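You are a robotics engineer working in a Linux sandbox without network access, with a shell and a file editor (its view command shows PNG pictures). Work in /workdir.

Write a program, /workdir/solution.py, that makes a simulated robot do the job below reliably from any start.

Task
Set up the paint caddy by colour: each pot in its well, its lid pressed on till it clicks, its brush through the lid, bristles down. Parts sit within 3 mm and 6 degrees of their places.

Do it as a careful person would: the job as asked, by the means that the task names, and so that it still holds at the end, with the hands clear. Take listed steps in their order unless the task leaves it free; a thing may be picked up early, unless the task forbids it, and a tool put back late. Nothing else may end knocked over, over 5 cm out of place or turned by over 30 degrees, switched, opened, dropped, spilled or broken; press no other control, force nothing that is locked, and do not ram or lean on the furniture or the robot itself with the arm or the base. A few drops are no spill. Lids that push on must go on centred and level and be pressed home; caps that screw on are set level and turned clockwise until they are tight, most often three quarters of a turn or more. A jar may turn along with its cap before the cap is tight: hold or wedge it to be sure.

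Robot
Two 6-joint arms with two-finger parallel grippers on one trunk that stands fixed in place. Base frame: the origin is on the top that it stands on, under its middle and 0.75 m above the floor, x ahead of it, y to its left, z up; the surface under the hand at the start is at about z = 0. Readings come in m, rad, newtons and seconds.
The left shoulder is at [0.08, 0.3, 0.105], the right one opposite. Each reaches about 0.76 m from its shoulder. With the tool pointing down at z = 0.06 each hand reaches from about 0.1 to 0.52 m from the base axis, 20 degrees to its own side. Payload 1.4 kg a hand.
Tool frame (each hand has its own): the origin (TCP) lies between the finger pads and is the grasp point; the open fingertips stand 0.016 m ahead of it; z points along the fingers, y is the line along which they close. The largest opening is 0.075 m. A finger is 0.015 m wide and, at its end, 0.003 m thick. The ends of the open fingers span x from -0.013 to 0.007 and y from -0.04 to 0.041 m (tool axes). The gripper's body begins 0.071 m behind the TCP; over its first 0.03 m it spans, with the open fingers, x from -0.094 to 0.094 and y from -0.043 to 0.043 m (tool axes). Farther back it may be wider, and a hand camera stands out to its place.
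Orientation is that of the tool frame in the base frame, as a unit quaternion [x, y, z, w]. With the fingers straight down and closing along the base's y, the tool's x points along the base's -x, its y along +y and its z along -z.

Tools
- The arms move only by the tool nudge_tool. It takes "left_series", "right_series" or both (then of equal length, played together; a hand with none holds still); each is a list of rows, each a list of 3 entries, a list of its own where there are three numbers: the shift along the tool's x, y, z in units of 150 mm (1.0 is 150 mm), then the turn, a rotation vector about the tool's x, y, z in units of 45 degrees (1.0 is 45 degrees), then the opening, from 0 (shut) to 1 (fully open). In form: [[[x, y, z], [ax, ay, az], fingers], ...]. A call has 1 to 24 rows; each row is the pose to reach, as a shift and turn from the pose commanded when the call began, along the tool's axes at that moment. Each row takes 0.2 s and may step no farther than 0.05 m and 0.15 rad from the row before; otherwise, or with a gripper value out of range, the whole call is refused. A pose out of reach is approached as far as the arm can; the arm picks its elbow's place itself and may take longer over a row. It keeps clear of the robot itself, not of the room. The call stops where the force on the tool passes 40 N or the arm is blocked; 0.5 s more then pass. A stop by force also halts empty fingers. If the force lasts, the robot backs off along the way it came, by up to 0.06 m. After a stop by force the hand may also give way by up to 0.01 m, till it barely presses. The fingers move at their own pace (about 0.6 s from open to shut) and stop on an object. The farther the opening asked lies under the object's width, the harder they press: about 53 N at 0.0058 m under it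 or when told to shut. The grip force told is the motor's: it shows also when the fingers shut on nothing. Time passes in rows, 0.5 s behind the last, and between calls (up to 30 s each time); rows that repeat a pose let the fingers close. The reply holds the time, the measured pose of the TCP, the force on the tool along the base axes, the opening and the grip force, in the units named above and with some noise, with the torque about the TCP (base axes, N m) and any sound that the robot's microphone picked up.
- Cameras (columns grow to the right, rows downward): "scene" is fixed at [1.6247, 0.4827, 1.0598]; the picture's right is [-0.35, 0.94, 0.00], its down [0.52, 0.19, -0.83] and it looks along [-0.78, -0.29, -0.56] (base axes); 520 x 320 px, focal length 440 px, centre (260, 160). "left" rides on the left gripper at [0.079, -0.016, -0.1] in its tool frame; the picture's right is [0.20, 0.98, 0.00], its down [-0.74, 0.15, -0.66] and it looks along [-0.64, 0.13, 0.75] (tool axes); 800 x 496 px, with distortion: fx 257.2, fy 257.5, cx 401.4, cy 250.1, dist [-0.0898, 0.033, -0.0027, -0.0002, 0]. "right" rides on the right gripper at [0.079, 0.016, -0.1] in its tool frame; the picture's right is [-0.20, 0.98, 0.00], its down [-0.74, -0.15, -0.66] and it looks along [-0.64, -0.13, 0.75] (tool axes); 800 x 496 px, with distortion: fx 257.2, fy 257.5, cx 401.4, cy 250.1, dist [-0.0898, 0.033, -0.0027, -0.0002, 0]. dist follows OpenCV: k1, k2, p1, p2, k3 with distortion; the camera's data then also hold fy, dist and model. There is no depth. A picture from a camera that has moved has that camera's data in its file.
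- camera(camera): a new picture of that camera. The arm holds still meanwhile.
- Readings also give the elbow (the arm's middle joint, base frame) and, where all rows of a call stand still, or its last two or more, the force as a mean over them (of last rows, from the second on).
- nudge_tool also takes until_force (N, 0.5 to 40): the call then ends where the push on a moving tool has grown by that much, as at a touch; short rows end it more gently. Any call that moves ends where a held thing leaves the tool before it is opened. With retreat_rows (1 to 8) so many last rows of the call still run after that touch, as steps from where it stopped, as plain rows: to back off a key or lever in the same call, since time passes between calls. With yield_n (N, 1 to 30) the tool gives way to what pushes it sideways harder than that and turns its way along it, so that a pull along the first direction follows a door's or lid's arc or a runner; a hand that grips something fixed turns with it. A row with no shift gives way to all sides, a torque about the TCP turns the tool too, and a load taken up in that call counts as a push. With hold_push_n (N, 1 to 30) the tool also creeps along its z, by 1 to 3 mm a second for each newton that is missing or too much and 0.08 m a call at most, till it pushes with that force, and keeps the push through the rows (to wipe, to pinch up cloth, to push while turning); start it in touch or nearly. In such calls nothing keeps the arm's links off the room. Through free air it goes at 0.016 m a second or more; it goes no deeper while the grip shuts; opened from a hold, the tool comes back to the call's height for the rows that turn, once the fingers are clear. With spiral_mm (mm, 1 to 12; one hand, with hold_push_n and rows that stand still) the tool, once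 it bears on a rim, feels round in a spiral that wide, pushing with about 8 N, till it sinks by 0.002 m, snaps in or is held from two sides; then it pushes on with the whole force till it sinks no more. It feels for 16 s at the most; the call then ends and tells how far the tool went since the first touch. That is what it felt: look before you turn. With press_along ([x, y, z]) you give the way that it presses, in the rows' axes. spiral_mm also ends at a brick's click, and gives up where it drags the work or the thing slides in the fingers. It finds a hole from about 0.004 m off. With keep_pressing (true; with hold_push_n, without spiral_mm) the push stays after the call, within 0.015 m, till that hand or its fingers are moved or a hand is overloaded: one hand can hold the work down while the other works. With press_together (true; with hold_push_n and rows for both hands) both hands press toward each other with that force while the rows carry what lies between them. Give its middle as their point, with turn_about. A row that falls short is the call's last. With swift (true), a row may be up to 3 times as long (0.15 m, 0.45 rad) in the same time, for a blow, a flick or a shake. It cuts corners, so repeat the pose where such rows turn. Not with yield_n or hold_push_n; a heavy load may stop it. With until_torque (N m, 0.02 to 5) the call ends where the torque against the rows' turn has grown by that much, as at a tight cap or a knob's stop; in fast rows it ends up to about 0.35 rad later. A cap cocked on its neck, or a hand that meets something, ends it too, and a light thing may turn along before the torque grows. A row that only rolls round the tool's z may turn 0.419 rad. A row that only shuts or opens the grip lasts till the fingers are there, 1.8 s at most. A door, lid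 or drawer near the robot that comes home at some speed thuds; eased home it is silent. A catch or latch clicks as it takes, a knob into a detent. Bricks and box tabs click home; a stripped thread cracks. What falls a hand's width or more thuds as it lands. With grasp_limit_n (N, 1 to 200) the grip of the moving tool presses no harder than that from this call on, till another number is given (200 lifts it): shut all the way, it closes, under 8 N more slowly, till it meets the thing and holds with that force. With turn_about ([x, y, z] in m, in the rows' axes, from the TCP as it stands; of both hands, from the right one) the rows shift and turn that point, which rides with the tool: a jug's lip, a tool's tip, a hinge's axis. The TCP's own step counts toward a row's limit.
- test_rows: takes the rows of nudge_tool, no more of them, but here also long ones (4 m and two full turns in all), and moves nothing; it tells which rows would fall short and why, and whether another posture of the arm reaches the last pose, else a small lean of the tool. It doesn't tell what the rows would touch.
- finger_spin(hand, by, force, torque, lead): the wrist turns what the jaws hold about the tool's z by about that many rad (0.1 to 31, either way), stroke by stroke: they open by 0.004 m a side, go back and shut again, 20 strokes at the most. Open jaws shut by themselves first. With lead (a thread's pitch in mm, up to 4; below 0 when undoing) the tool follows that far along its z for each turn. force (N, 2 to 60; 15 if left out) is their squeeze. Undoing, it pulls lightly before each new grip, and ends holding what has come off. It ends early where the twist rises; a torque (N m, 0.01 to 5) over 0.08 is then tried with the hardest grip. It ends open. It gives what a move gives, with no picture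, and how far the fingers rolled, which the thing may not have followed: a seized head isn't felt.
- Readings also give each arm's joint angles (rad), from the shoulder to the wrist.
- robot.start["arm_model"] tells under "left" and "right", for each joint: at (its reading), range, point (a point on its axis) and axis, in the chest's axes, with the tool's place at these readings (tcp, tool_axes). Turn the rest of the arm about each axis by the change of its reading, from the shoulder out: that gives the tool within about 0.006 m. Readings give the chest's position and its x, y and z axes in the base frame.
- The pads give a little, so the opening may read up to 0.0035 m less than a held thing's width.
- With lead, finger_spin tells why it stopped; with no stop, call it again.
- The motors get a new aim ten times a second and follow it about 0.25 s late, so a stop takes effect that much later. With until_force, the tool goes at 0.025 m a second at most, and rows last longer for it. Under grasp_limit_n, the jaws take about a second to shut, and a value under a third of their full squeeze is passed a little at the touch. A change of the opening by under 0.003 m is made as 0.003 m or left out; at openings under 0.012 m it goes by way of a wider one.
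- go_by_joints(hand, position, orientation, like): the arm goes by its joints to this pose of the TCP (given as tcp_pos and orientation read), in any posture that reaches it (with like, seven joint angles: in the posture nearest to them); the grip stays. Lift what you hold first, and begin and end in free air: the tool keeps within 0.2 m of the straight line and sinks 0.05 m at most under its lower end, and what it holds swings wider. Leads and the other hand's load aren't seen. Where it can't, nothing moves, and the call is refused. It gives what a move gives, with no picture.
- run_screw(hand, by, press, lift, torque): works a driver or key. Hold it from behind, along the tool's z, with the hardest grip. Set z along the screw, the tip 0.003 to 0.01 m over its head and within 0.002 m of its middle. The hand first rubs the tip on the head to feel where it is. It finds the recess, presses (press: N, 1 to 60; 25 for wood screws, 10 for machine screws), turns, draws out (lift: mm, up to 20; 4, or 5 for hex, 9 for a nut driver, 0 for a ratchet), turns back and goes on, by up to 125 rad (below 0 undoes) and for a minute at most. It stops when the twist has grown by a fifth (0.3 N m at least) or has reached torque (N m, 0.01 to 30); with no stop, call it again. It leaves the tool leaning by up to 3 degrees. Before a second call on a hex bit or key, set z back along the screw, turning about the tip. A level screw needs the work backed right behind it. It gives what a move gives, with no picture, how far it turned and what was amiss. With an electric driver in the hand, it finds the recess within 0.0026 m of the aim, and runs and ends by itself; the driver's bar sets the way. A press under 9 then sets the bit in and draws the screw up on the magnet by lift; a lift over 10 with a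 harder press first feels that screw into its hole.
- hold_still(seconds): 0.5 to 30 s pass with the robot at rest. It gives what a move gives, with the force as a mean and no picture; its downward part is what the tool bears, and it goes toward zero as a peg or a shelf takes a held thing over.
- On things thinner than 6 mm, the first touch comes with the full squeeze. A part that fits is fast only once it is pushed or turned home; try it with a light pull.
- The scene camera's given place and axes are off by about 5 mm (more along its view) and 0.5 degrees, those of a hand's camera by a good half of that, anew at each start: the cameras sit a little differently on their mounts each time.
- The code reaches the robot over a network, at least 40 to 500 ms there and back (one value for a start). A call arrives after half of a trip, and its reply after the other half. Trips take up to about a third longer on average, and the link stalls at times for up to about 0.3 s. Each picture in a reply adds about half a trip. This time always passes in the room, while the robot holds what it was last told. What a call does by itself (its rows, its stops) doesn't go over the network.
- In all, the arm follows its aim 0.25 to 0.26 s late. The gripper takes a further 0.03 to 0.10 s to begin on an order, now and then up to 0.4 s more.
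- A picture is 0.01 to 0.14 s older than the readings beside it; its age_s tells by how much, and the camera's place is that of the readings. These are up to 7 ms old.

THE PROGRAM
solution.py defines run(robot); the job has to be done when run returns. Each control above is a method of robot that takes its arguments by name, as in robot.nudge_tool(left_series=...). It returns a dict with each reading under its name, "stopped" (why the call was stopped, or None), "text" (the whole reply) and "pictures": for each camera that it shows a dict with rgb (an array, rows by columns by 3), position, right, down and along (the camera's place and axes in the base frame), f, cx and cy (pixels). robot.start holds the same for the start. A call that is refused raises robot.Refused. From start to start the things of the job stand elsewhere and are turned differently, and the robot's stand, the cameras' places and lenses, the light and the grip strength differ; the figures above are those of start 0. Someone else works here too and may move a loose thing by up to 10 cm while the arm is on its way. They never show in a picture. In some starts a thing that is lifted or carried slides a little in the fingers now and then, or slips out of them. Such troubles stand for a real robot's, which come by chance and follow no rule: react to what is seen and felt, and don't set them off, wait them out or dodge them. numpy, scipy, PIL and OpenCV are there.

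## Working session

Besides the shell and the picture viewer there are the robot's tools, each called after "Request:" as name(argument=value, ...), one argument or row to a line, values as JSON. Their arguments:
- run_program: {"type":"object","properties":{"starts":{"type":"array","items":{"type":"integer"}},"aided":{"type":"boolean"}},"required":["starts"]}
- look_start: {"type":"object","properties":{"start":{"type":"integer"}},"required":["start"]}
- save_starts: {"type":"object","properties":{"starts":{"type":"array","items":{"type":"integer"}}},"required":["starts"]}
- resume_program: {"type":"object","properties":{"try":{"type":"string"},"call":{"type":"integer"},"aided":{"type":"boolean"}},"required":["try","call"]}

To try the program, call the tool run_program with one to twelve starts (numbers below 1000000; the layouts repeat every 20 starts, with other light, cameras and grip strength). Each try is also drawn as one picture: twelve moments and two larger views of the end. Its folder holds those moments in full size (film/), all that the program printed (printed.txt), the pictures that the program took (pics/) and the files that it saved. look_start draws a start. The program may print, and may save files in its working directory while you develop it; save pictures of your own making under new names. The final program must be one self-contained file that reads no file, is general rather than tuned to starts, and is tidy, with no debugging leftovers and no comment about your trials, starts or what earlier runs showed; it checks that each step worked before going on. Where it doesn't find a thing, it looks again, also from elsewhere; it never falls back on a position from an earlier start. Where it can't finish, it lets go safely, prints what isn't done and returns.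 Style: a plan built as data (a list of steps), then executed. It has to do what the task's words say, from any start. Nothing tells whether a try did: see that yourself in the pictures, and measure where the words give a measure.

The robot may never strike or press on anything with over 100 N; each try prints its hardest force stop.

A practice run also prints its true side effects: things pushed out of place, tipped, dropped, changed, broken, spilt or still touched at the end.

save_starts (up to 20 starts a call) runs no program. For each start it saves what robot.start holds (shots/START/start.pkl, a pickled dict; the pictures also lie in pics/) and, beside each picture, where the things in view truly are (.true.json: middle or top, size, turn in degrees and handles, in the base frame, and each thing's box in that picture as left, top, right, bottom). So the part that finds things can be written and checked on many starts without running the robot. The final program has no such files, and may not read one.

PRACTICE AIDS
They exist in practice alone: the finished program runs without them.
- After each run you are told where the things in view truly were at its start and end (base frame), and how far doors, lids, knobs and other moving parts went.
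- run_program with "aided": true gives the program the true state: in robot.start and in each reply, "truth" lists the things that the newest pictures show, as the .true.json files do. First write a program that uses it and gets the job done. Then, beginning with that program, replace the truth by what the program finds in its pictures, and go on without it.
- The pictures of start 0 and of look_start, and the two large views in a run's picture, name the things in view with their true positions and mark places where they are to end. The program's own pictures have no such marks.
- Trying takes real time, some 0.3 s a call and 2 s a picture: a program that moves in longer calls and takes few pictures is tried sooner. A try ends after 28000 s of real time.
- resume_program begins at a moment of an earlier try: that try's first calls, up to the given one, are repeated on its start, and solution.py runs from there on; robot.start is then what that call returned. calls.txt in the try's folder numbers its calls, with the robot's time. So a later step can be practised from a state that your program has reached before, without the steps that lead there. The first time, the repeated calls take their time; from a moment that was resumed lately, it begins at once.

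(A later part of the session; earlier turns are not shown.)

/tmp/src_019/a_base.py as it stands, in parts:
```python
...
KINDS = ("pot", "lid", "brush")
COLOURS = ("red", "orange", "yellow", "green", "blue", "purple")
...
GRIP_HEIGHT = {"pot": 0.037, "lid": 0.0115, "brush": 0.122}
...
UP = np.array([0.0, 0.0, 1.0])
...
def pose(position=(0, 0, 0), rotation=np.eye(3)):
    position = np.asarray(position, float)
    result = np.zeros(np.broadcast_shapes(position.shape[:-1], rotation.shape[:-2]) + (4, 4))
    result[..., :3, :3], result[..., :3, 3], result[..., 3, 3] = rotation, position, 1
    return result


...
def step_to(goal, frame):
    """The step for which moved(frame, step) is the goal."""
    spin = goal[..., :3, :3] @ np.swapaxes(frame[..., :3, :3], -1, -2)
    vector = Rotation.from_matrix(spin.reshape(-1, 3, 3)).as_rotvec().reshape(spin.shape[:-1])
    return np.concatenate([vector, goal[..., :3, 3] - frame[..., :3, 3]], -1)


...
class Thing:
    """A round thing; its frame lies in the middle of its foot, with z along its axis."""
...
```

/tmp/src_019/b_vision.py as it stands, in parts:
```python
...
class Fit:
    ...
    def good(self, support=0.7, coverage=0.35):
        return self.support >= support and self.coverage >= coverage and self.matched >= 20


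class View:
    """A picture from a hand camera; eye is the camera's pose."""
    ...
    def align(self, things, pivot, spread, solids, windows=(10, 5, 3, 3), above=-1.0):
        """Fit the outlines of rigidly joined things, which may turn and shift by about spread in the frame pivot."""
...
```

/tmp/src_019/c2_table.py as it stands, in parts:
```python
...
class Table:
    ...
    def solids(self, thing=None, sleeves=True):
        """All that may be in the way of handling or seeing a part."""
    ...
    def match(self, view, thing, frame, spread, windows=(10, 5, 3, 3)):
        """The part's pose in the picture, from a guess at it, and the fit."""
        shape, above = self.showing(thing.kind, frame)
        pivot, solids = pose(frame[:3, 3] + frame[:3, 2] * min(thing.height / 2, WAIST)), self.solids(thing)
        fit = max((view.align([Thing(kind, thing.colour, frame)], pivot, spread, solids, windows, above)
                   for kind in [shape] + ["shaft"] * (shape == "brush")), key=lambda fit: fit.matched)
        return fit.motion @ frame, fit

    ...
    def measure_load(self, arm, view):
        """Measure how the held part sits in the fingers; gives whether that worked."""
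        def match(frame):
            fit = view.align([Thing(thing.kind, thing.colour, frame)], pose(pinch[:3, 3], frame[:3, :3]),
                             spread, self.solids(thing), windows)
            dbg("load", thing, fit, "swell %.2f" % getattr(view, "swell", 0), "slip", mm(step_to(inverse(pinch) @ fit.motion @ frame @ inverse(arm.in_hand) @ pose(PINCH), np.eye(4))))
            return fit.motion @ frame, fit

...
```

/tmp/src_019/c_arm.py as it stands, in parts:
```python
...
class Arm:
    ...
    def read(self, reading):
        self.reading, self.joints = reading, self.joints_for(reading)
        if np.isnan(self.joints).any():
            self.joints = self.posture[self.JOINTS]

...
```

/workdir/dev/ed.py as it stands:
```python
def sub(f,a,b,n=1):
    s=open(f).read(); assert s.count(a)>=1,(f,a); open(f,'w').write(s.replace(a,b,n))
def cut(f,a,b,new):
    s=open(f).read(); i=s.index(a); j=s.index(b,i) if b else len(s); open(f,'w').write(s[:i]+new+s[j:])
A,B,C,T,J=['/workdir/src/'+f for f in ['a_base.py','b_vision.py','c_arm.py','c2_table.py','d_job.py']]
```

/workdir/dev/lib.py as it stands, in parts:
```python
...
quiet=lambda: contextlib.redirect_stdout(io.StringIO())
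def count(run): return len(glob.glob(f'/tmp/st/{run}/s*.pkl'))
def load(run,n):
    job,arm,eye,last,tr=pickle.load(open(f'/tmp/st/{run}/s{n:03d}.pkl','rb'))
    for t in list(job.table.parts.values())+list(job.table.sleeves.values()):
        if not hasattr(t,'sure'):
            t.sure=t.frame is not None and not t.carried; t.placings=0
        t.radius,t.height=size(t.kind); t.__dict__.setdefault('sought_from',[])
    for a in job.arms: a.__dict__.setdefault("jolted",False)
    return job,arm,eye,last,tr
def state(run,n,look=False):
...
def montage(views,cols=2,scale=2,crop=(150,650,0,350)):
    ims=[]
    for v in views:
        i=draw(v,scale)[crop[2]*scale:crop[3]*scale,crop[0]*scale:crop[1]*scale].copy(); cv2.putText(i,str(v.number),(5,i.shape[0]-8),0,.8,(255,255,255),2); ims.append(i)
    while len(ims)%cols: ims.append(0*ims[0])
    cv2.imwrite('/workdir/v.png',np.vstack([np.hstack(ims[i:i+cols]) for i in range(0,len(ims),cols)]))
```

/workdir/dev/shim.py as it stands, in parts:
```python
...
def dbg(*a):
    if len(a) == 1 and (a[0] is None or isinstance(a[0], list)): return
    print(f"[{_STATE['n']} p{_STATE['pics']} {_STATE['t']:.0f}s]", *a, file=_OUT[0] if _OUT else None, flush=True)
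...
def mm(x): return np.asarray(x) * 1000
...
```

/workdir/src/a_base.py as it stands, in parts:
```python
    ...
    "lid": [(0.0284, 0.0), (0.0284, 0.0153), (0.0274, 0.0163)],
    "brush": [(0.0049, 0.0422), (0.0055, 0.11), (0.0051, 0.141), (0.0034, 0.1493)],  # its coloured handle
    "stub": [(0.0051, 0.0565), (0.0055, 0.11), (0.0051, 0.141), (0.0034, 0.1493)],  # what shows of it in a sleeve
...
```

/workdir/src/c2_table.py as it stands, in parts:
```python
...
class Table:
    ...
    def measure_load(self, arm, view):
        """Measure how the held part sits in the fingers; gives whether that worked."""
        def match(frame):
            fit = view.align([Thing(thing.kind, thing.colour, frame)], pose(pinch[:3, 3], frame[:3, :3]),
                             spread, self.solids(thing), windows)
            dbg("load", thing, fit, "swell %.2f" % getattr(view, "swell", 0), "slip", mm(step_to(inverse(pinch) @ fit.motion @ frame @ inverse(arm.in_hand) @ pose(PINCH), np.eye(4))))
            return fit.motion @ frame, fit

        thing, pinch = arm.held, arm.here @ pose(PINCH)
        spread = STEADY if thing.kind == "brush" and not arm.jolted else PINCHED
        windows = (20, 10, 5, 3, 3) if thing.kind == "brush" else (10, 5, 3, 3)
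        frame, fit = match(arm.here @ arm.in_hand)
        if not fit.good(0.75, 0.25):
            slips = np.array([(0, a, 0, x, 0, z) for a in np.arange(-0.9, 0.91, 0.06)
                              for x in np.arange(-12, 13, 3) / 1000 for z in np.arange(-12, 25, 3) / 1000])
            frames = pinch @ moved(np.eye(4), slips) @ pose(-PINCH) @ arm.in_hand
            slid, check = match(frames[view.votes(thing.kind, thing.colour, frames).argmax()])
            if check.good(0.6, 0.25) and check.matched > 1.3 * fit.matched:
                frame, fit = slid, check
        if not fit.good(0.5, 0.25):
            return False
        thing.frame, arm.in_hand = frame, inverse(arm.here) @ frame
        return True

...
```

```bash
cd /workdir; export OMP_NUM_THREADS=1; printf '%s\n' 19_328 19_318 19_316 19_311 19_321 19_326 | xargs -P2 -I{} sh -c 'python3 dev/replay.py {} own > /tmp/rp_{}.txt 2>&1'; tail -n1 /tmp/rp_19_*.txt; cat dev/lib.py; ls runs/019_start328/pics | sed -n 40,48p
```

```text
==> /tmp/rp_19_311.txt <==
real 69 cpu 66 sim 913

==> /tmp/rp_19_316.txt <==
real 74 cpu 71 sim 827

==> /tmp/rp_19_318.txt <==
real 63 cpu 61 sim 783

==> /tmp/rp_19_321.txt <==
real 59 cpu 56 sim 877

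==> /tmp/rp_19_326.txt <==
real 62 cpu 60 sim 791

==> /tmp/rp_19_328.txt <==
real 60 cpu 57 sim 986
import pickle,time,sys,json,glob,os,io,contextlib
_src=''.join(open(os.environ.get('SRC','/workdir/src')+'/'+f).read() for f in ['a_base.py','b_vision.py','c_arm.py','c2_table.py','d_job.py'])
_p=f'/tmp/lib_src{os.getpid()%10}.py'; open(_p,'w').write(_src+open('/workdir/dev/shim.py').read())
exec(compile(open(_p).read(),_p,'exec'))
quiet=lambda: contextlib.redirect_stdout(io.StringIO())
def count(run): return len(glob.glob(f'/tmp/st/{run}/s*.pkl'))
def load(run,n):
    job,arm,eye,last,tr=pickle.load(open(f'/tmp/st/{run}/s{n:03d}.pkl','rb'))
    for t in list(job.table.parts.values())+list(job.table.sleeves.values()):
        if not hasattr(t,'sure'):
            t.sure=t.frame is not None and not t.carried; t.placings=0
        t.radius,t.height=size(t.kind); t.__dict__.setdefault('sought_from',[])
    for a in job.arms: a.__dict__.setdefault("jolted",False)
    return job,arm,eye,last,tr
def state(run,n,look=False):
    job,arm,eye,last,tr=load(run,n); _STATE['truth']=tr; _STATE['pics']=n
    v=View(dict(last['meta'],rgb=cv2.imread(last['path'])[...,::-1]),eye)
    if look:
        class R:
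            def camera(s,camera): return dict(pictures={camera:dict(last['meta'],rgb=cv2.imread(last['path'])[...,::-1])})
        arm.robot=R()
        with quiet():
            v=job.look(arm)
            if arm.held and look!='only': v.measured=job.table.measure_load(arm,v)
    return job,arm,v
def montage(views,cols=2,scale=2,crop=(150,650,0,350)):
    ims=[]
    for v in views:
        i=draw(v,scale)[crop[2]*scale:crop[3]*scale,crop[0]*scale:crop[1]*scale].copy(); cv2.putText(i,str(v.number),(5,i.shape[0]-8),0,.8,(255,255,255),2); ims.append(i)
    while len(ims)%cols: ims.append(0*ims[0])
    cv2.imwrite('/workdir/v.png',np.vstack([np.hstack(ims[i:i+cols]) for i in range(0,len(ims),cols)]))
076_left.png
083_right.json
083_right.png
096_right.json
096_right.png
098_right.json
098_right.png
114_right.json
114_right.png
```

```bash
cd /workdir; cat > /tmp/a.py <<'E'
exec(open('/workdir/dev/lib.py').read())
vs=[]
for n in (39,43):
    job,arm,v=state('19_328',n,'only')
    raw=View.__new__(View); raw.__dict__.update(v.__dict__); raw.drawn=[]
    v.drawn=[]
    job.table.measure_load(arm,v); v.drawn=v.drawn[:1]
    vs+=[raw,v]
montage(vs,2,3,(280,540,130,340))
E
python3 /tmp/a.py
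```

```text
[0 p39 0s] load yellow lid <20 s0.44 c0.64> swell -0.00 slip [ 1.6  2.1 -0.5  0.6 -0.2  0.2]
[0 p39 0s] load yellow lid <14 s0.33 c0.60> swell -0.07 slip [   1.  -396.4   -0.5    5.4   -0.4   15.7]
[0 p43 0s] load yellow lid <27 s0.73 c0.53> swell 0.02 slip [ -2.  -53.6   0.9  -0.    0.   -0.7]
[0 p43 0s] load yellow lid <26 s0.70 c0.53> swell 0.13 slip [ 0.6 -4.   0.9 -2.2 -0.8  5.3]
```

View /workdir/v.png

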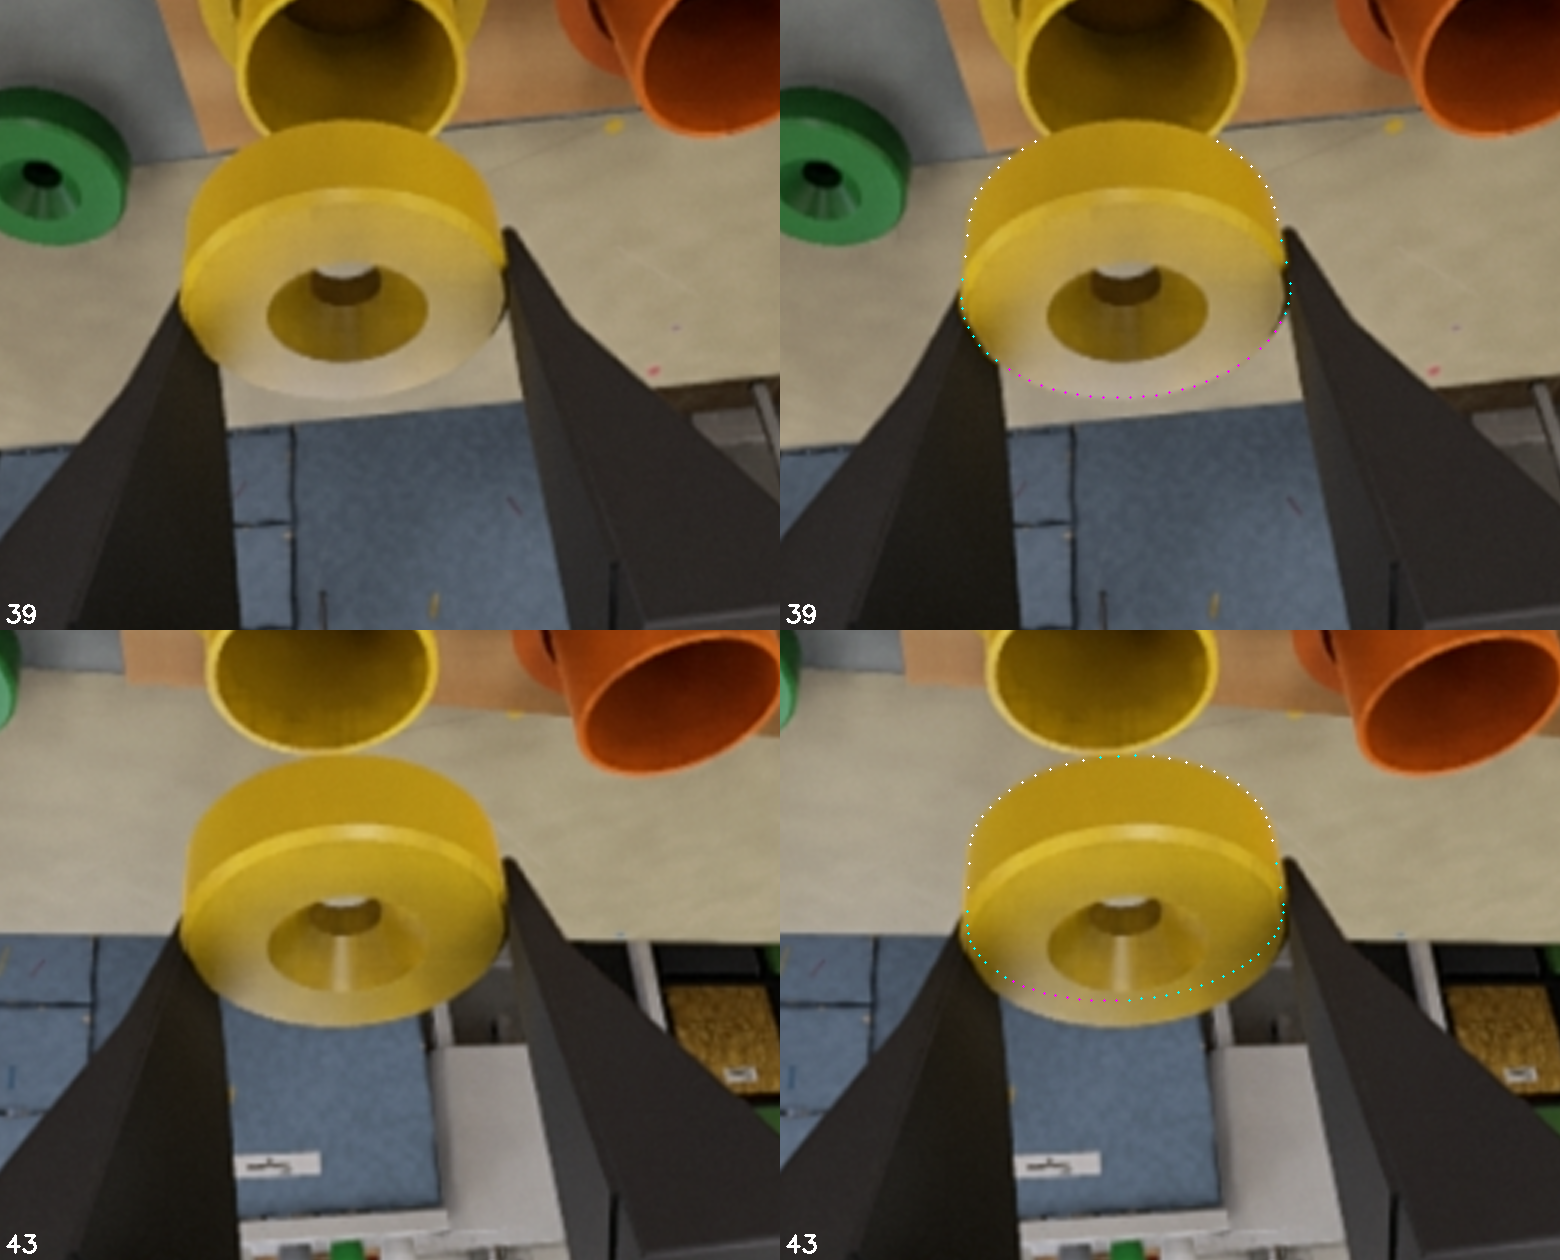

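```bash
cd /workdir; python3 - <<'E'
import glob,re
from collections import Counter
sup={}
for f in sorted(glob.glob('runs/01[3-9]_*/dbg.txt')):
    L=[l for l in open(f) if ' load ' in l]
    i=0
    while i<len(L):
        m=re.match(r'\[(\d+) p(\d+).*load (\w+) (\w+) <(\d+) s([\d.]+) c([\d.]+)>.*slip (.*)',L[i])
        if not m: i+=1; continue
        sup.setdefault(m[4],[]).append((float(m[6]),float(m[7])))
        m2=re.match(r'\[(\d+) p(\d+).*load (\w+) (\w+) <(\d+) s([\d.]+) c([\d.]+)>.*slip (.*)',L[i+1]) if i+1<len(L) else None
        if m2 and m2[2]==m[2]:
            print(f[5:17],'p'+m[2],m[3],m[4],m[5],m[6],m[7],re.sub(' +',' ',m[8]),'|',m2[5],m2[6],m2[7],re.sub(' +',' ',m2[8])); i+=1
        i+=1
import numpy as np
for k,a in sup.items(): a=np.array(a); print(k,len(a),np.percentile(a[:,0],[0,1,5,25,50]),np.percentile(a[:,1],[0,1,5,25,50]))
E
```

```text
015_start100 p39 yellow lid 24 0.56 0.61 [-0. -6.8 -0. -1.1 -0.3 -0.9] | 25 0.66 0.54 [ 2. 151. 0.7 -4.3 -1.3 9.8]
015_start103 p45 yellow lid 25 0.53 0.67 [ -0.4 181.4 0.2 -1.7 -0.4 5.8] | 16 0.36 0.63 [ 1.9 -397.7 -0.4 2.5 -0.5 17.2]
015_start105 p38 yellow lid 27 0.60 0.64 [ -1.5 181.5 0.9 -1. -1.1 5.5] | 13 0.35 0.53 [ 4.9 -474.3 -0.7 0.4 -1.5 21.7]
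015_start108 p39 yellow lid 26 0.59 0.63 [ 0. -0.8 -0. -0.4 -0.3 -0.3] | 13 0.45 0.45 [ 0.5 -881.3 -0.3 1.5 -0.3 22.8]
015_start108 p51 purple lid 32 0.71 0.64 [ 2.4 -1.4 -0.8 -0.4 -0.2 -0.1] | 32 0.71 0.64 [ 2.2 -1.3 -0.5 -0.6 -0.3 0.3]
015_start109 p38 yellow lid 19 0.43 0.63 [ 1.7 31.7 -0.5 0.3 -0.5 0.7] | 12 0.35 0.53 [ 1.1 -822.8 -0.9 4.3 -0.7 20.9]
015_start109 p39 yellow lid 19 0.43 0.63 [ 1.7 44.7 -0.5 0.2 -0.5 1.2] | 14 0.36 0.56 [ 1.6 -411.9 -0.9 4.5 -0.8 16.3]
015_start109 p40 yellow lid 19 0.44 0.61 [ 1.5 1.8 -0.4 0.4 -0.4 0. ] | 14 0.36 0.56 [ 1.5 -486.4 -0.9 5.4 -0.9 16.7]
015_start109 p52 purple lid 30 0.68 0.63 [ 2.7 -0.5 -1. 0.6 -0.3 -0.2] | 30 0.68 0.63 [ 2.5 6.1 -0.7 0.6 -0.3 -0.4]
015_start111 p39 yellow lid 24 0.57 0.60 [ 2. 13.4 -0.6 -0.5 -0.4 -0.5] | 15 0.42 0.51 [ 2.3 -560.8 -0.7 1.7 -1. 19.9]
015_start111 p43 orange lid 30 0.67 0.64 [ 1.7 -16.8 -0.6 -0.5 -0.4 1.7] | 24 0.67 0.51 [ -3.2 125.1 1.9 -2. -0.9 8.6]
015_start114 p39 yellow lid 26 0.63 0.59 [ 1.7 183.3 -0.8 -2.7 -0.8 4. ] | 27 0.66 0.59 [ 2.7 165.2 0.1 -4. -1.1 6.8]
015_start114 p53 purple lid 32 0.73 0.63 [ 2.8 -5.6 -1. 0. -0.1 1.1] | 34 0.76 0.64 [ 3.4 4.9 -1. 0.3 -0. 0.5]
016_start200 p43 yellow lid 23 0.55 0.60 [-0. 6.1 0.1 -0.5 -0.4 -0.3] | 25 0.66 0.54 [ -1.9 193.1 0.8 -1.5 -0.8 5. ]
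016_start201 p48 yellow lid 30 0.73 0.59 [ 2. -7.7 -0.6 0.4 -0.4 -0.4] | 13 0.46 0.44 [ 1.2 -917.2 -0.8 0.1 -0.8 23.9]
016_start203 p45 yellow lid 26 0.58 0.64 [ -1.2 184.3 0.7 -0.9 -0.7 5.5] | 13 0.34 0.54 [ 0.8 -508.5 -0.4 3. -0.5 18.7]
016_start203 p46 yellow lid 28 0.74 0.54 [ -2. -18.3 1. -0.5 -0.2 1.5] | 21 0.62 0.49 [ 0.1 -73.8 0.5 -2.5 -0.5 6.3]
016_start206 p41 yellow lid 24 0.55 0.63 [ -2. 183.8 0.9 -1.4 -0.8 5. ] | 9 0.25 0.51 [ 3.6 732.9 -2.9 2.2 0.1 20.7]
016_start207 p39 yellow lid 17 0.42 0.57 [-0.4 12.5 0.1 -0.7 -0.2 0.3] | 12 0.35 0.49 [ 3.3 -488.3 -0.5 -0.2 -1.1 21.4]
016_start207 p40 yellow lid 17 0.42 0.57 [-0.4 22.7 0.1 -0.8 -0.2 0.4] | 14 0.44 0.46 [ 2.3 -939. -0.3 -1.7 -0.7 23.8]
016_start207 p41 yellow lid 16 0.41 0.56 [ 0.2 21.6 -0.1 -0.8 -0.2 0.5] | 15 0.43 0.50 [ 4.3 -438.3 -0.5 -0.7 -1.2 21.4]
016_start213 p43 yellow lid 25 0.54 0.66 [ -1.4 197.8 0.7 -0.5 -0.5 5.9] | 25 0.54 0.66 [ -0.7 188.7 0.8 -1.2 -0.8 7.7]
016_start213 p44 yellow lid 27 0.71 0.54 [ -0.9 -22.6 0.5 -0.4 -0.2 1.7] | 7 0.29 0.34 [ -0.3 798.5 -0.4 -1.7 0.5 9.3]
016_start215 p44 yellow lid 27 0.60 0.64 [ -1.1 180.1 0.6 -1.5 -0.8 4.8] | 27 0.59 0.66 [ -0. 169.7 1. -2.6 -1.1 6.8]
016_start215 p50 yellow lid 14 0.38 0.53 [-0.1 -8.2 0. 0.7 0.1 -0.9] | 13 0.38 0.53 [ 0.5 -831.2 -0.4 -0.5 -0.6 22.1]
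016_start215 p51 yellow lid 14 0.37 0.54 [-0.5 15.5 0. 0.5 0. -0.1] | 15 0.47 0.50 [ 2.1 -653.4 -0.4 -3.8 -1.2 25.8]
016_start215 p63 purple lid 30 0.71 0.60 [ 3.4 1.2 -1.2 0.4 -0.2 0.1] | 30 0.71 0.60 [ 2.1 -8.8 -0.5 -0.2 -0.3 1.2]
016_start217 p39 yellow lid 28 0.61 0.66 [ -1.2 203. 0.5 -1.3 -0.8 5.8] | 16 0.42 0.54 [ 3.2 -392.3 -0.7 1. -0.9 18.9]
016_start217 p40 yellow lid 24 0.73 0.47 [-2.9 -8.9 1.5 -0.6 -0.3 2.1] | 34 0.76 0.64 [ 0.7 -211.5 -0.4 1.3 0.2 -4. ]
017_start301 p39 yellow lid 26 0.65 0.57 [ -0.3 197.3 0.1 -1.5 -0.8 5. ] | 25 0.61 0.59 [ 1.1 197.3 0.1 -1.9 -1. 6.1]
017_start303 p44 yellow lid 27 0.60 0.64 [ -2.2 183.4 1.1 -0.8 -0.8 4.9] | 12 0.35 0.53 [ 0.8 -865.9 -0.6 2.1 -0.6 21.8]
017_start305 p38 yellow lid 27 0.61 0.63 [ 1.4 5. -0.4 0.1 -0.3 -0.2] | 12 0.43 0.44 [ 1.5 -787.5 -0.5 0.1 -0.7 25.7]
017_start305 p42 orange lid 32 0.74 0.61 [ 4. -6.7 -1.4 0.7 -0.3 -0.1] | 11 0.42 0.37 [ 1.2 -416.8 -0.4 4. -0.3 17.5]
017_start308 p39 yellow lid 29 0.60 0.69 [ -1.8 193.6 0.8 -1. -0.7 5.7] | 28 0.60 0.67 [ -1.8 247. 0.3 -0.6 -0.7 5.6]
017_start308 p53 purple lid 32 0.71 0.64 [ 2.1 0.6 -0.7 -0.2 -0.2 -0.6] | 24 0.56 0.61 [ -4.6 -106. 1.5 -4.7 0.1 7.6]
017_start309 p38 yellow lid 17 0.40 0.60 [ 1.6 2.3 -0.5 0. -0.5 0. ] | 13 0.35 0.58 [ 1.4 -721.8 -0.5 0. -0.6 24.7]
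017_start309 p39 yellow lid 18 0.42 0.61 [ 1.7 3.9 -0.5 0.1 -0.5 -0. ] | 12 0.28 0.61 [ 0.9 -413.9 -0.8 5.1 -0.7 15.2]
017_start309 p40 yellow lid 17 0.40 0.60 [ 1.7 0.8 -0.5 0.1 -0.5 -0.1] | 12 0.27 0.63 [ 1. -410.1 -0.8 5.3 -0.8 14.9]
017_start311 p39 yellow lid 32 0.74 0.61 [ 4.8 -7.3 -1.3 0.1 -0.3 -0.7] | 13 0.41 0.46 [ 1.1 -515.7 -0.5 3.6 -0.4 18.2]
017_start314 p39 yellow lid 27 0.61 0.63 [ 2.8 24.1 -0.9 -0.3 -0.6 -0.1] | 27 0.73 0.53 [ 1. 176.7 0.4 -2. -1.2 7. ]
017_start316 p39 yellow lid 29 0.60 0.69 [ -2.1 190.8 1. -0.5 -0.8 4.6] | 14 0.40 0.50 [ 2.5 -567.3 -0.8 0.2 -1. 22.3]
017_start318 p60 yellow lid 24 0.59 0.59 [ 0.5 172.3 -0.3 -1.5 0.8 5.7] | 25 0.60 0.60 [ -0.4 185.3 -0.2 -1.5 1. 5.7]
017_start318 p61 yellow lid 27 0.64 0.60 [ 0.4 -10.5 -0.4 -0.4 0.4 1.3] | 14 0.44 0.50 [ -0.7 -890.5 0.6 6.3 0.6 19.4]
019_start311 p39 yellow lid 26 0.58 0.64 [ -0.2 184.4 0.1 -0.4 -0.6 4.3] | 16 0.38 0.60 [ 2.1 -330.6 -0.8 4.2 -0.7 13.7]
019_start318 p61 yellow lid 24 0.59 0.59 [ 0.1 187.5 -0. -1.5 0.8 4.8] | 25 0.58 0.61 [ 0.6 178.4 -0.7 -2.2 1. 6.2]
019_start318 p62 yellow lid 33 0.72 0.66 [ 1.2 -19. -0.7 -0.8 0.4 2.1] | 32 0.68 0.67 [ 1.1 -9.5 -0.5 -0.5 0.3 1.3]
019_start321 p39 yellow lid 21 0.51 0.59 [ 1.1 16.7 -0.3 0.1 -0.3 -0.3] | 27 0.68 0.57 [ -0.4 193.8 0.3 -0.9 -0.7 5.3]
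019_start326 p39 yellow lid 31 0.74 0.60 [ 3.3 -13.3 -0.9 -0.4 -0. -0. ] | 25 0.66 0.54 [ 1. 170.3 0.2 -2.6 -0.7 8.8]
019_start328 p19 orange pot 40 0.74 0.60 [ -0. -13.1 0. 0.5 0.1 -2.1] | 21 0.53 0.49 [ -0. 494.9 0. -5.7 -0. 1.1]
019_start328 p39 yellow lid 20 0.44 0.64 [ 1.6 2.1 -0.5 0.6 -0.2 0.2] | 14 0.33 0.60 [ 1. -396.4 -0.5 5.4 -0.4 15.7]
019_start328 p40 yellow lid 19 0.43 0.63 [ 1.3 11.7 -0.4 0.5 -0.2 0.2] | 14 0.35 0.57 [ 2.2 -372.5 -0.6 3.7 -0.5 17.3]
019_start328 p41 yellow lid 20 0.44 0.64 [ 1.6 11.9 -0.5 0.5 -0.2 0.3] | 30 0.62 0.69 [ -0.7 205.3 0.1 -0.4 -0.7 6.4]
019_start328 p43 yellow lid 27 0.73 0.53 [ -2. -53.6 0.9 -0. 0. -0.7] | 26 0.70 0.53 [ 0.6 -4. 0.9 -2.2 -0.8 5.3]
pot 258 [0.74   0.7871 0.88   0.96   0.98  ] [0.46   0.4957 0.54   0.61   0.695 ]
lid 306 [0.37   0.4005 0.5325 0.84   0.98  ] [0.33  0.492 0.54  0.59  0.63 ]
brush 325 [0.78   0.8224 0.86   0.92   0.97  ] [0.51 0.51 0.53 0.55 0.56]
```

```bash
cd /workdir; grep -c "" /dev/null; for f in runs/01[5-9]_*/dbg.txt; do grep -H "BLOCKED" $f; done | cut -c6-70; grep -v "stops so far" runs/019_start316/dbg.txt | awk -F'[[ ]' '$2>=250 && $2<=278' | grep -v "sight\|gap \|search\|verify\|check" | cut -c1-150 | head -40
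```

```text
0
015_start110/dbg.txt:[327 p56 536s] left 11.6 blue lid BLOCKED
015_start113/dbg.txt:[314 p55 428s] left 12.1 red lid BLOCKED
015_start113/dbg.txt:[355 p61 478s] left 11.4 purple lid BLOCKED
016_start202/dbg.txt:[306 p52 473s] left 10.5 purple lid BLOCKED
016_start202/dbg.txt:[374 p62 576s] left 11.8 green lid BLOCKED
016_start203/dbg.txt:[373 p63 640s] left 12.3 blue lid BLOCKED
016_start206/dbg.txt:[349 p60 570s] left 11.7 blue lid BLOCKED
016_start207/dbg.txt:[338 p58 504s] left 11.4 blue lid BLOCKED
016_start215/dbg.txt:[130 p28 252s] left 18.6 purple pot BLOCKED
016_start217/dbg.txt:[303 p54 449s] left 10.3 purple lid BLOCKED
017_start303/dbg.txt:[282 p50 415s] left 10.6 orange lid BLOCKED
017_start303/dbg.txt:[386 p64 540s] left 11.7 blue lid BLOCKED
017_start303/dbg.txt:[397 p66 550s] left 10.3 blue lid BLOCKED
017_start303/dbg.txt:[408 p68 560s] left 11.9 blue lid BLOCKED
017_start303/dbg.txt:[419 p70 572s] left 10.9 blue lid BLOCKED
017_start305/dbg.txt:[304 p51 458s] left 11.0 purple lid BLOCKED
017_start316/dbg.txt:[335 p58 526s] left 12.3 blue lid BLOCKED
019_start316/dbg.txt:[262 p46 395s] left 10.1 orange lid BLOCKED
019_start328/dbg.txt:[278 p48 475s] left 11.4 orange lid BLOCKED
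[250 p44 381s] go right 2 [[433.0, -342.0, 92.0], [418.0, -80.0, 139.0]]
[252 p45 385s] load orange lid <40 s0.91 c0.63> swell -0.01 slip [ 4.  -7.2 -1.5 -1.2 -0.4 -0.4]
[252 p45 385s] hover orange lid [ 0.3 -2.7 60.4] ax[-0.8 -0.2] TRUE mid [434. -78. 130.] tilt 0 mine-true [-13.2  -2.6  -1. ]
[254 p46 387s] near orange lid [ 0.4 -1.6 40.9] ax[-0.5 -0.1] TRUE mid [434. -77. 110.] tilt 0 mine-true [-14.1  -1.3  -0.6]
[255 p46 388s]    turn [-0.1 -0.4 32.6] [ 0.4  1.7 -3.2] [ 0.4 -0.7  1.5]
[256 p46 389s]    sink 22.7 [ 0.6  1.  24. ] [ 0.4 -0.3 -1.3] [0.9 0.8 0.9]
[257 p46 390s]    sink 17.9 [-0.9  0.3 15.8] [-3.5  7.2 -1.8] [-0.4  0.6  0.7]
[258 p46 391s]    sink 13.4 [ 0.1  0.2 14.9] [-0.7  5.9 -3.5] [0.4 0.1 1.8]
[259 p46 392s]    sink 10.9 [-0.  -0.2 10.3] [-2.7  5.4 -3.8] [1.6 1.8 1.2]
[260 p46 393s]    sink 6.3 [1.5 0.5 9.8] [ 0.8 -0.2 -3.3] [1.7 0.7 4.6]
[261 p46 394s]    sink 5.8 [ 1.5 -0.2  8.7] [ 3.  -8.2 -5. ] [-1.  -0.2  3.9]
[262 p46 395s]    sink 4.7 [ 2.6 -0.2  8.1] [ -0.  -12.9  -5.7] [ 0.3 -1.4  6.9]
[262 p46 395s] left 10.1 orange lid BLOCKED
[263 p46 396s] go right 2 [[418.0, -80.0, 139.0], [417.0, -80.0, 138.0]]
[265 p47 398s] load orange lid <41 s0.98 c0.60> swell 0.01 slip [ 0.9  5.9 -0.3  0.   0.  -0. ]
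[265 p47 398s] hover orange lid [-0.3 -1.7 59.3] ax[-0.3  0.5] TRUE mid [434. -77. 129.] tilt 1 mine-true [-13.8  -2.5  -1. ]
[267 p48 400s] near orange lid [-0.1 -1.1 37.1] ax[0.1 0.7] TRUE mid [434. -76. 107.] tilt 1 mine-true [-13.1  -3.   -1. ]
[268 p48 401s]    turn [ 0.4  0.6 27.1] [-3.3  3.  -0.8] [1.4 0.5 1.3]
[269 p48 402s]    sink 19.6 [-0.3  0.2 18.7] [-5.7  4.4 -1. ] [0.9 0.5 0.3]
[270 p48 403s]    sink 15.0 [-0.3 -0.3 14.3] [-5.6  4.5 -1. ] [2.4 1.1 2. ]
[271 p48 404s]    sink 10.3 [ 0.1 -0.  10.8] [-3.6  5.  -0.7] [0.6 0.8 0. ]
[272 p48 405s]    sink 6.8 [-0.4 -0.1  6.6] [-3.7  4.9 -0.7] [2.  1.7 1.3]
[273 p48 406s]    sink 2.6 [0.3 0.  3.3] [-3.2  3.1 -0.8] [1.2 1.4 1. ]
[274 p48 407s]    sink 0.0 [-0.5 -0.1 -0.6] [-3.3  3.  -0.8] [1.8 1.4 1.2]
[274 p48 407s] left 1.4 orange lid 
[275 p48 410s] press 15 [-0.8  0.5 -2.8] ax[0.3 0.2] [-1.3  0.2 14.8] 1
[276 p48 411s] REPLY nudge_tool None ['heard: snap']
[276 p48 411s] press 20 [-1.   0.9 -5.1] ax[0.4 0.2] [-2.3  0.5 19.8] 2
```

```bash
cd /workdir; cat > dev/t_sheen.py <<'E'
# held lids (first look after the pick): slip found by measure_load; should be about none
exec(open('/workdir/dev/lib.py').read())
for a in sys.argv[1:]:
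    if '=' in a: exec(a)
cache='/tmp/heldlids.pkl'
if not os.path.exists(cache):
    L=[]
    for d in sorted(glob.glob('/tmp/st/1[3-9]_*')):
        run=os.path.basename(d); prev=None
        for n in range(11,count(run)+1):
            job,arm,eye,last,tr=load(run,n)
            now=arm.held and (arm.held.kind,arm.held.colour)
            if now and now!=prev: L.append((run,n,*now))
            prev=now
    pickle.dump(L,open(cache,'wb'))
L=pickle.load(open(cache,'rb'))
kinds=[k for k in KINDS if k in sys.argv] or ['lid']; cols=[c for c in COLOURS if c in sys.argv] or COLOURS
R={}
for run,n,k,c in L:
    if k not in kinds or c not in cols: continue
    job,arm,v=state(run,n,'only'); before=arm.in_hand
    out=io.StringIO()
    with contextlib.redirect_stdout(out): ok=job.table.measure_load(arm,v)
    s=step_to(arm.in_hand@pose(UP*GRIP_HEIGHT[k]),before@pose(UP*GRIP_HEIGHT[k]))
    R.setdefault((k,c),[]).append((ok,np.linalg.norm(s[:3]),np.linalg.norm(s[3:])))
    if 'show' in sys.argv and (not ok or np.linalg.norm(s[:3])>.05 or np.linalg.norm(s[3:])>.003): print(run,n,c,k,ok,mm(s),[l.split('swell')[0].split(k)[1] for l in out.getvalue().splitlines()])
for k,a in R.items():
    a=np.array(a); print(k,len(a),'failed',int((a[:,0]==0).sum()),'turn>.08',int((a[:,1]>.08).sum()),'shift>3',int((a[:,2]>.003).sum()),'rms',mm(np.sqrt((a[:,1:]**2).mean(0))))
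E
export OMP_NUM_THREADS=1; time python3 dev/t_sheen.py show | cut -c1-150
```

```text
13_39 51 green lid True [-0.5 -3.3  0.2 -2.1 -0.2 -2.4] [' <46 s1.00 c0.66> ']
14_22 51 purple lid True [-1.8  7.4  0.5 -2.8  0.2  1.1] [' <41 s1.00 c0.59> ']
14_46 40 yellow lid False [0. 0. 0. 0. 0. 0.] [' <17 s0.41 c0.59> ', ' <15 s0.42 c0.51> ']
15_103 45 yellow lid True [ -0.3 183.6   0.1  -1.8  -0.4   5.8] [' <24 s0.51 c0.67> ', ' <13 s0.31 c0.60> ']
15_105 38 yellow lid True [ -1.4 180.8   0.9  -1.2  -1.2   6.2] [' <27 s0.60 c0.64> ', ' <14 s0.37 c0.54> ']
15_105 59 green lid True [  3.2 -71.5  -0.6   0.2  -0.5   1.6] [' <38 s1.00 c0.54> ']
15_109 38 yellow lid False [0. 0. 0. 0. 0. 0.] [' <19 s0.43 c0.63> ', ' <13 s0.39 c0.52> ']
15_110 47 red lid True [ 6.5 56.3 -5.2 -0.1 -0.6 -0. ] [' <56 s0.98 c0.81> ']
15_114 39 yellow lid True [  1.8 183.8  -0.9  -2.8  -0.9   4.2] [' <26 s0.63 c0.59> ', ' <27 s0.66 c0.59> ']
16_203 45 yellow lid True [ -1.2 184.3   0.7  -1.1  -0.7   5.8] [' <26 s0.58 c0.64> ', ' <13 s0.34 c0.54> ']
16_206 41 yellow lid True [ -2.  183.8   0.9  -1.5  -0.8   4.8] [' <24 s0.55 c0.63> ', ' <9 s0.25 c0.51> ']
16_207 39 yellow lid False [0. 0. 0. 0. 0. 0.] [' <17 s0.42 c0.57> ', ' <12 s0.35 c0.49> ']
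16_213 43 yellow lid True [ -1.4 197.8   0.7  -0.5  -0.5   5.9] [' <25 s0.54 c0.66> ', ' <25 s0.54 c0.66> ']
16_215 44 yellow lid True [ -1.1 180.1   0.6  -1.5  -0.8   5.1] [' <27 s0.60 c0.64> ', ' <27 s0.59 c0.66> ']
16_217 39 yellow lid True [ -1.2 203.    0.5  -1.5  -0.8   5.7] [' <28 s0.61 c0.66> ', ' <16 s0.42 c0.54> ']
16_217 63 green lid True [ 3.1 -8.5 -1.1 -2.2 -0.4 -2.1] [' <44 s1.00 c0.63> ']
17_301 39 yellow lid True [ -0.3 197.3   0.1  -1.3  -0.8   4.8] [' <26 s0.65 c0.57> ', ' <25 s0.61 c0.59> ']
17_308 39 yellow lid True [ -1.8 193.6   0.8  -1.   -0.7   5.5] [' <29 s0.60 c0.69> ', ' <28 s0.60 c0.67> ']
17_316 39 yellow lid True [ -2.1 190.8   1.   -0.6  -0.8   4.7] [' <29 s0.60 c0.69> ', ' <14 s0.40 c0.50> ']
17_318 60 yellow lid True [  0.5 172.3  -0.3  -1.7   0.8   5.8] [' <24 s0.59 c0.59> ', ' <25 s0.60 c0.60> ']
19_311 39 yellow lid True [ -0.2 184.4   0.1  -0.4  -0.6   4.3] [' <26 s0.58 c0.64> ', ' <16 s0.38 c0.60> ']
19_318 53 red lid True [-1.3  2.7  0.4 -4.7  0.2  0.6] [' <39 s1.00 c0.56> ']
19_318 61 yellow lid True [  0.1 187.5  -0.   -1.6   0.8   4.8] [' <24 s0.59 c0.59> ', ' <25 s0.58 c0.61> ']
19_328 39 yellow lid False [0. 0. 0. 0. 0. 0.] [' <20 s0.44 c0.64> ', ' <14 s0.33 c0.60> ']
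('lid', 'yellow') 55 failed 4 turn>.08 14 shift>3 14 rms [95.1  2.9]
('lid', 'orange') 50 failed 0 turn>.08 0 shift>3 0 rms [14.4  1.2]
('lid', 'red') 50 failed 0 turn>.08 0 shift>3 1 rms [10.2  1.1]
('lid', 'purple') 51 failed 0 turn>.08 0 shift>3 1 rms [8.  0.9]
('lid', 'blue') 51 failed 0 turn>.08 0 shift>3 0 rms [10.1  1. ]
('lid', 'green') 50 failed 0 turn>.08 0 shift>3 2 rms [13.   1.1]
real	2m15.492s
user	2m13.355s
sys	0m1.837s
```

```bash
cd /workdir; cat > /tmp/a.py <<'E'
exec(open('/workdir/dev/lib.py').read())
vs=[]
for run,n in (('19_311',39),('17_318',60),('16_213',43),('17_308',39),('15_114',39),('15_105',38)):
    job,arm,v=state(run,n,'only')
    v.drawn=[]
    with quiet(): job.table.measure_load(arm,v)
    v.drawn=v.drawn[:1]
    vs+=[v]
montage(vs,3,3,(310,490,140,290))
E
python3 /tmp/a.py
```

```text
(no output)
```

View /workdir/v.png

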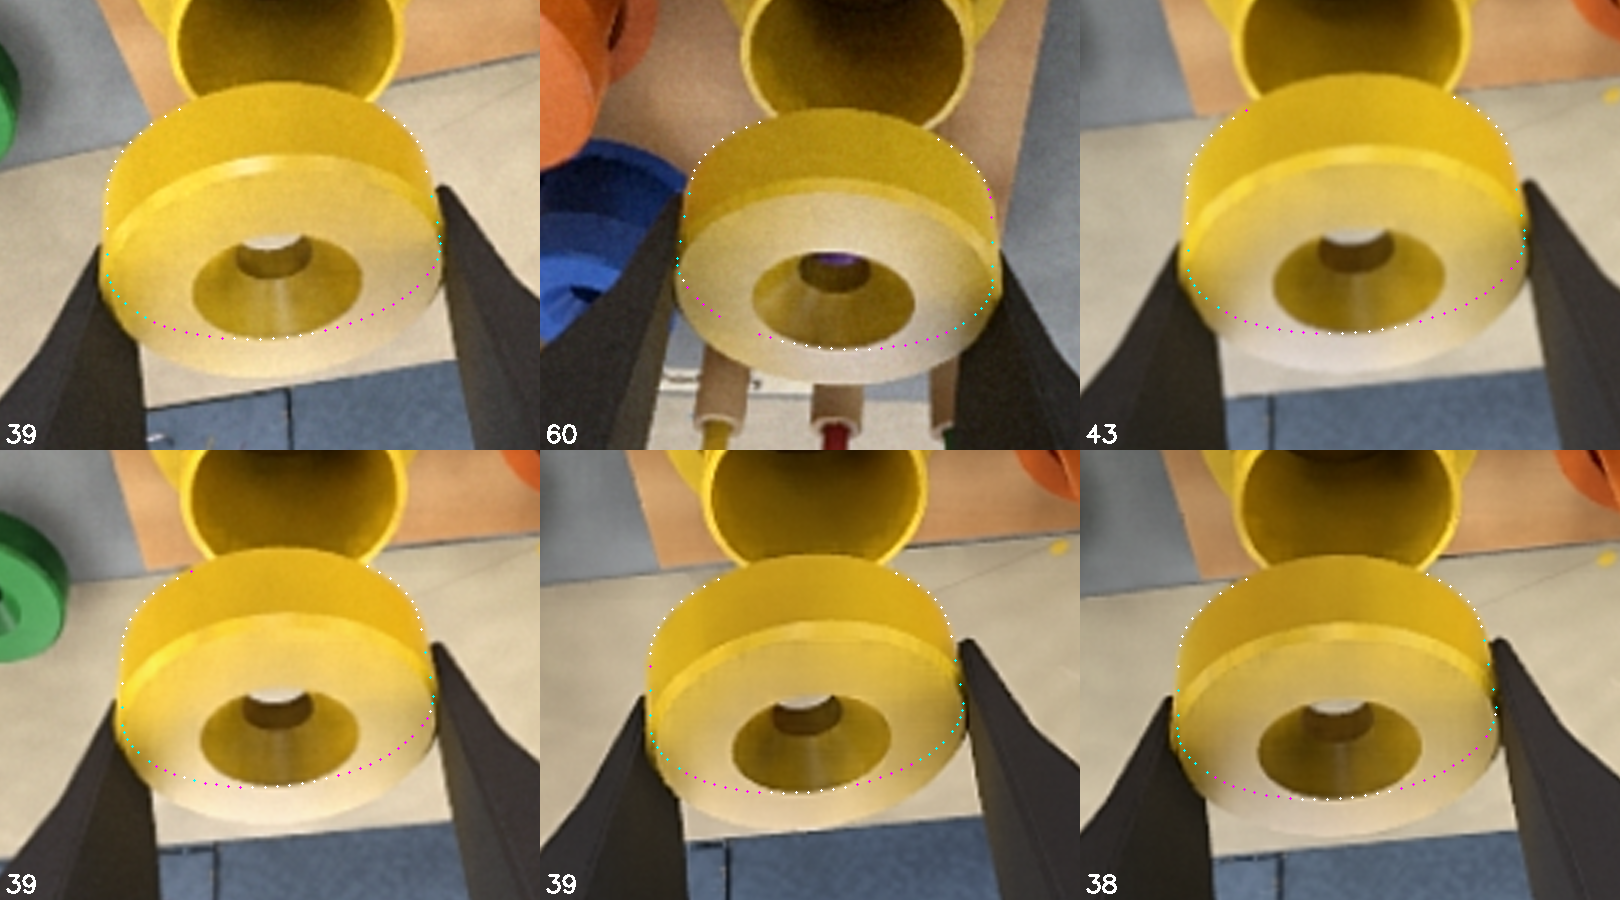

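```bash
cd /workdir; python3 - <<'E'
exec(open('dev/ed.py').read())
sub(A,'''    "brush": [(0.0049''','''    "funnel": [(0.014, 0.0163)],  # its mouth, which stands out where the top of a lid shines
    "brush": [(0.0049''')
sub(T,'''            fit = view.align([Thing(thing.kind, thing.colour, frame)], pose(pinch[:3, 3], frame[:3, :3]),
                             spread, self.solids(thing), windows)
''','''            shapes = [Thing(kind, thing.colour, frame) for kind in [thing.kind] + ["funnel"] * (thing.kind == "lid")]
            fit = view.align(shapes, pose(pinch[:3, 3], frame[:3, :3]), spread, self.solids(thing), windows)
''')
sub(T,"if not fit.good(0.75, 0.25):","if not fit.good(0.75, 0.2):")
sub(T,"check.good(0.6, 0.25)","check.good(0.6, 0.2)")
sub(T,"if not fit.good(0.5, 0.25):","if not fit.good(0.5, 0.2):")
E
export OMP_NUM_THREADS=1; python3 dev/t_sheen.py show yellow | cut -c1-150 & python3 dev/t_sheen.py show orange red purple blue green | cut -c1-150; wait
```

```text
14_35 39 yellow lid True [ 8.4 46.6 -2.7 -1.2 -0.1 -3.2] [' <50 s0.70 c0.53> ', ' <11 s0.48 c0.18> ']
15_114 39 yellow lid True [ 9.8 36.1 -3.1 -1.6 -0.5 -2.6] [' <58 s0.63 c0.69> ', ' <37 s0.61 c0.46> ']
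('lid', 'yellow') 55 failed 0 turn>.08 0 shift>3 2 rms [17.9  1.5]
13_39 48 blue lid True [-1.  96.7  0.3 -0.   0.  -2.3] [' <34 s0.81 c0.31> ']
13_39 51 green lid True [-0.5 -3.3  0.2 -2.1 -0.2 -2.4] [' <46 s1.00 c0.34> ']
15_100 55 blue lid True [-1.4 92.6  0.4  1.  -0.1 -1.8] [' <36 s0.82 c0.33> ']
15_110 47 red lid True [ 5.6 57.1 -4.5  0.  -0.5 -0.5] [' <66 s0.94 c0.52> ']
15_111 55 blue lid True [ 1.6 75.5 -0.4  1.2 -0.3 -2.1] [' <35 s0.78 c0.34> ']
15_113 66 blue lid True [-0.  59.1  0.   0.2  0.1 -1.4] [' <38 s0.86 c0.33> ']
16_200 64 blue lid True [ -0.1 105.7   0.    0.4  -0.2  -2.6] [' <31 s0.79 c0.29> ']
16_203 62 blue lid True [-1.6 70.3  0.5  0.8 -0.1 -2.8] [' <39 s0.89 c0.33> ']
16_217 63 green lid True [ 3.1 -8.5 -1.1 -2.2 -0.4 -2.1] [' <44 s1.00 c0.33> ']
19_311 53 purple lid True [ 3.  52.4 -1.   1.1 -0.2 -2.3] [' <38 s0.95 c0.30> ']
19_318 53 red lid True [-0.6 17.3  0.2 -4.6  0.1  0. ] [' <40 s1.00 c0.30> ']
19_326 55 blue lid True [ -0.6 102.5   0.2   0.4   0.2  -2.8] [' <34 s0.79 c0.32> ']
('lid', 'orange') 50 failed 0 turn>.08 0 shift>3 0 rms [15.7  1.2]
('lid', 'red') 50 failed 0 turn>.08 0 shift>3 1 rms [10.8  1.1]
('lid', 'purple') 51 failed 0 turn>.08 0 shift>3 0 rms [26.1  1.3]
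('lid', 'blue') 51 failed 0 turn>.08 4 shift>3 0 rms [36.5  1.4]
('lid', 'green') 50 failed 0 turn>.08 0 shift>3 2 rms [7.  1.1]
```

```bash
cd /workdir; python3 - <<'E'
exec(open('dev/ed.py').read())
sub(T,'''            shapes = [Thing(kind, thing.colour, frame) for kind in [thing.kind] + ["funnel"] * (thing.kind == "lid")]
            fit = view.align(shapes, pose(pinch[:3, 3], frame[:3, :3]), spread, self.solids(thing), windows)
''','''            body, funnel = (Thing(kind, thing.colour, frame) for kind in (thing.kind, "funnel"))
            fit = max((view.align(shapes, pose(pinch[:3, 3], frame[:3, :3]), spread, self.solids(thing), windows)
                       for shapes in [[body]] + [[body, funnel]] * (thing.kind == "lid")), key=lambda fit: fit.matched)
''')
E
export OMP_NUM_THREADS=1; python3 dev/t_sheen.py show yellow orange | cut -c1-150 & python3 dev/t_sheen.py show red purple blue green | cut -c1-150; wait
```

```text
14_35 39 yellow lid True [ 8.4 46.6 -2.7 -1.2 -0.1 -3.2] [' <50 s0.70 c0.53> ', ' <11 s0.48 c0.36> ']
15_114 39 yellow lid True [ 9.8 36.1 -3.1 -1.6 -0.5 -2.6] [' <58 s0.63 c0.69> ', ' <37 s0.61 c0.46> ']
('lid', 'yellow') 55 failed 0 turn>.08 0 shift>3 2 rms [17.9  1.5]
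('lid', 'orange') 50 failed 0 turn>.08 0 shift>3 0 rms [14.3  1.2]
13_39 51 green lid True [-0.5 -3.3  0.2 -2.1 -0.2 -2.4] [' <46 s1.00 c0.66> ']
14_22 51 purple lid True [-1.8  7.4  0.5 -2.8  0.2  1.1] [' <41 s1.00 c0.59> ']
15_105 59 green lid True [  3.2 -71.5  -0.6   0.2  -0.5   1.6] [' <38 s1.00 c0.54> ']
15_110 47 red lid True [ 5.6 57.1 -4.5  0.  -0.5 -0.5] [' <66 s0.94 c0.52> ']
16_217 63 green lid True [ 3.1 -8.5 -1.1 -2.2 -0.4 -2.1] [' <44 s1.00 c0.63> ']
19_318 53 red lid True [-0.6 17.3  0.2 -4.6  0.1  0. ] [' <40 s1.00 c0.30> ']
('lid', 'red') 50 failed 0 turn>.08 0 shift>3 1 rms [10.5  1.1]
('lid', 'purple') 51 failed 0 turn>.08 0 shift>3 1 rms [17.   1.1]
('lid', 'blue') 51 failed 0 turn>.08 0 shift>3 0 rms [12.1  1.1]
('lid', 'green') 50 failed 0 turn>.08 0 shift>3 2 rms [12.9  1.1]
```

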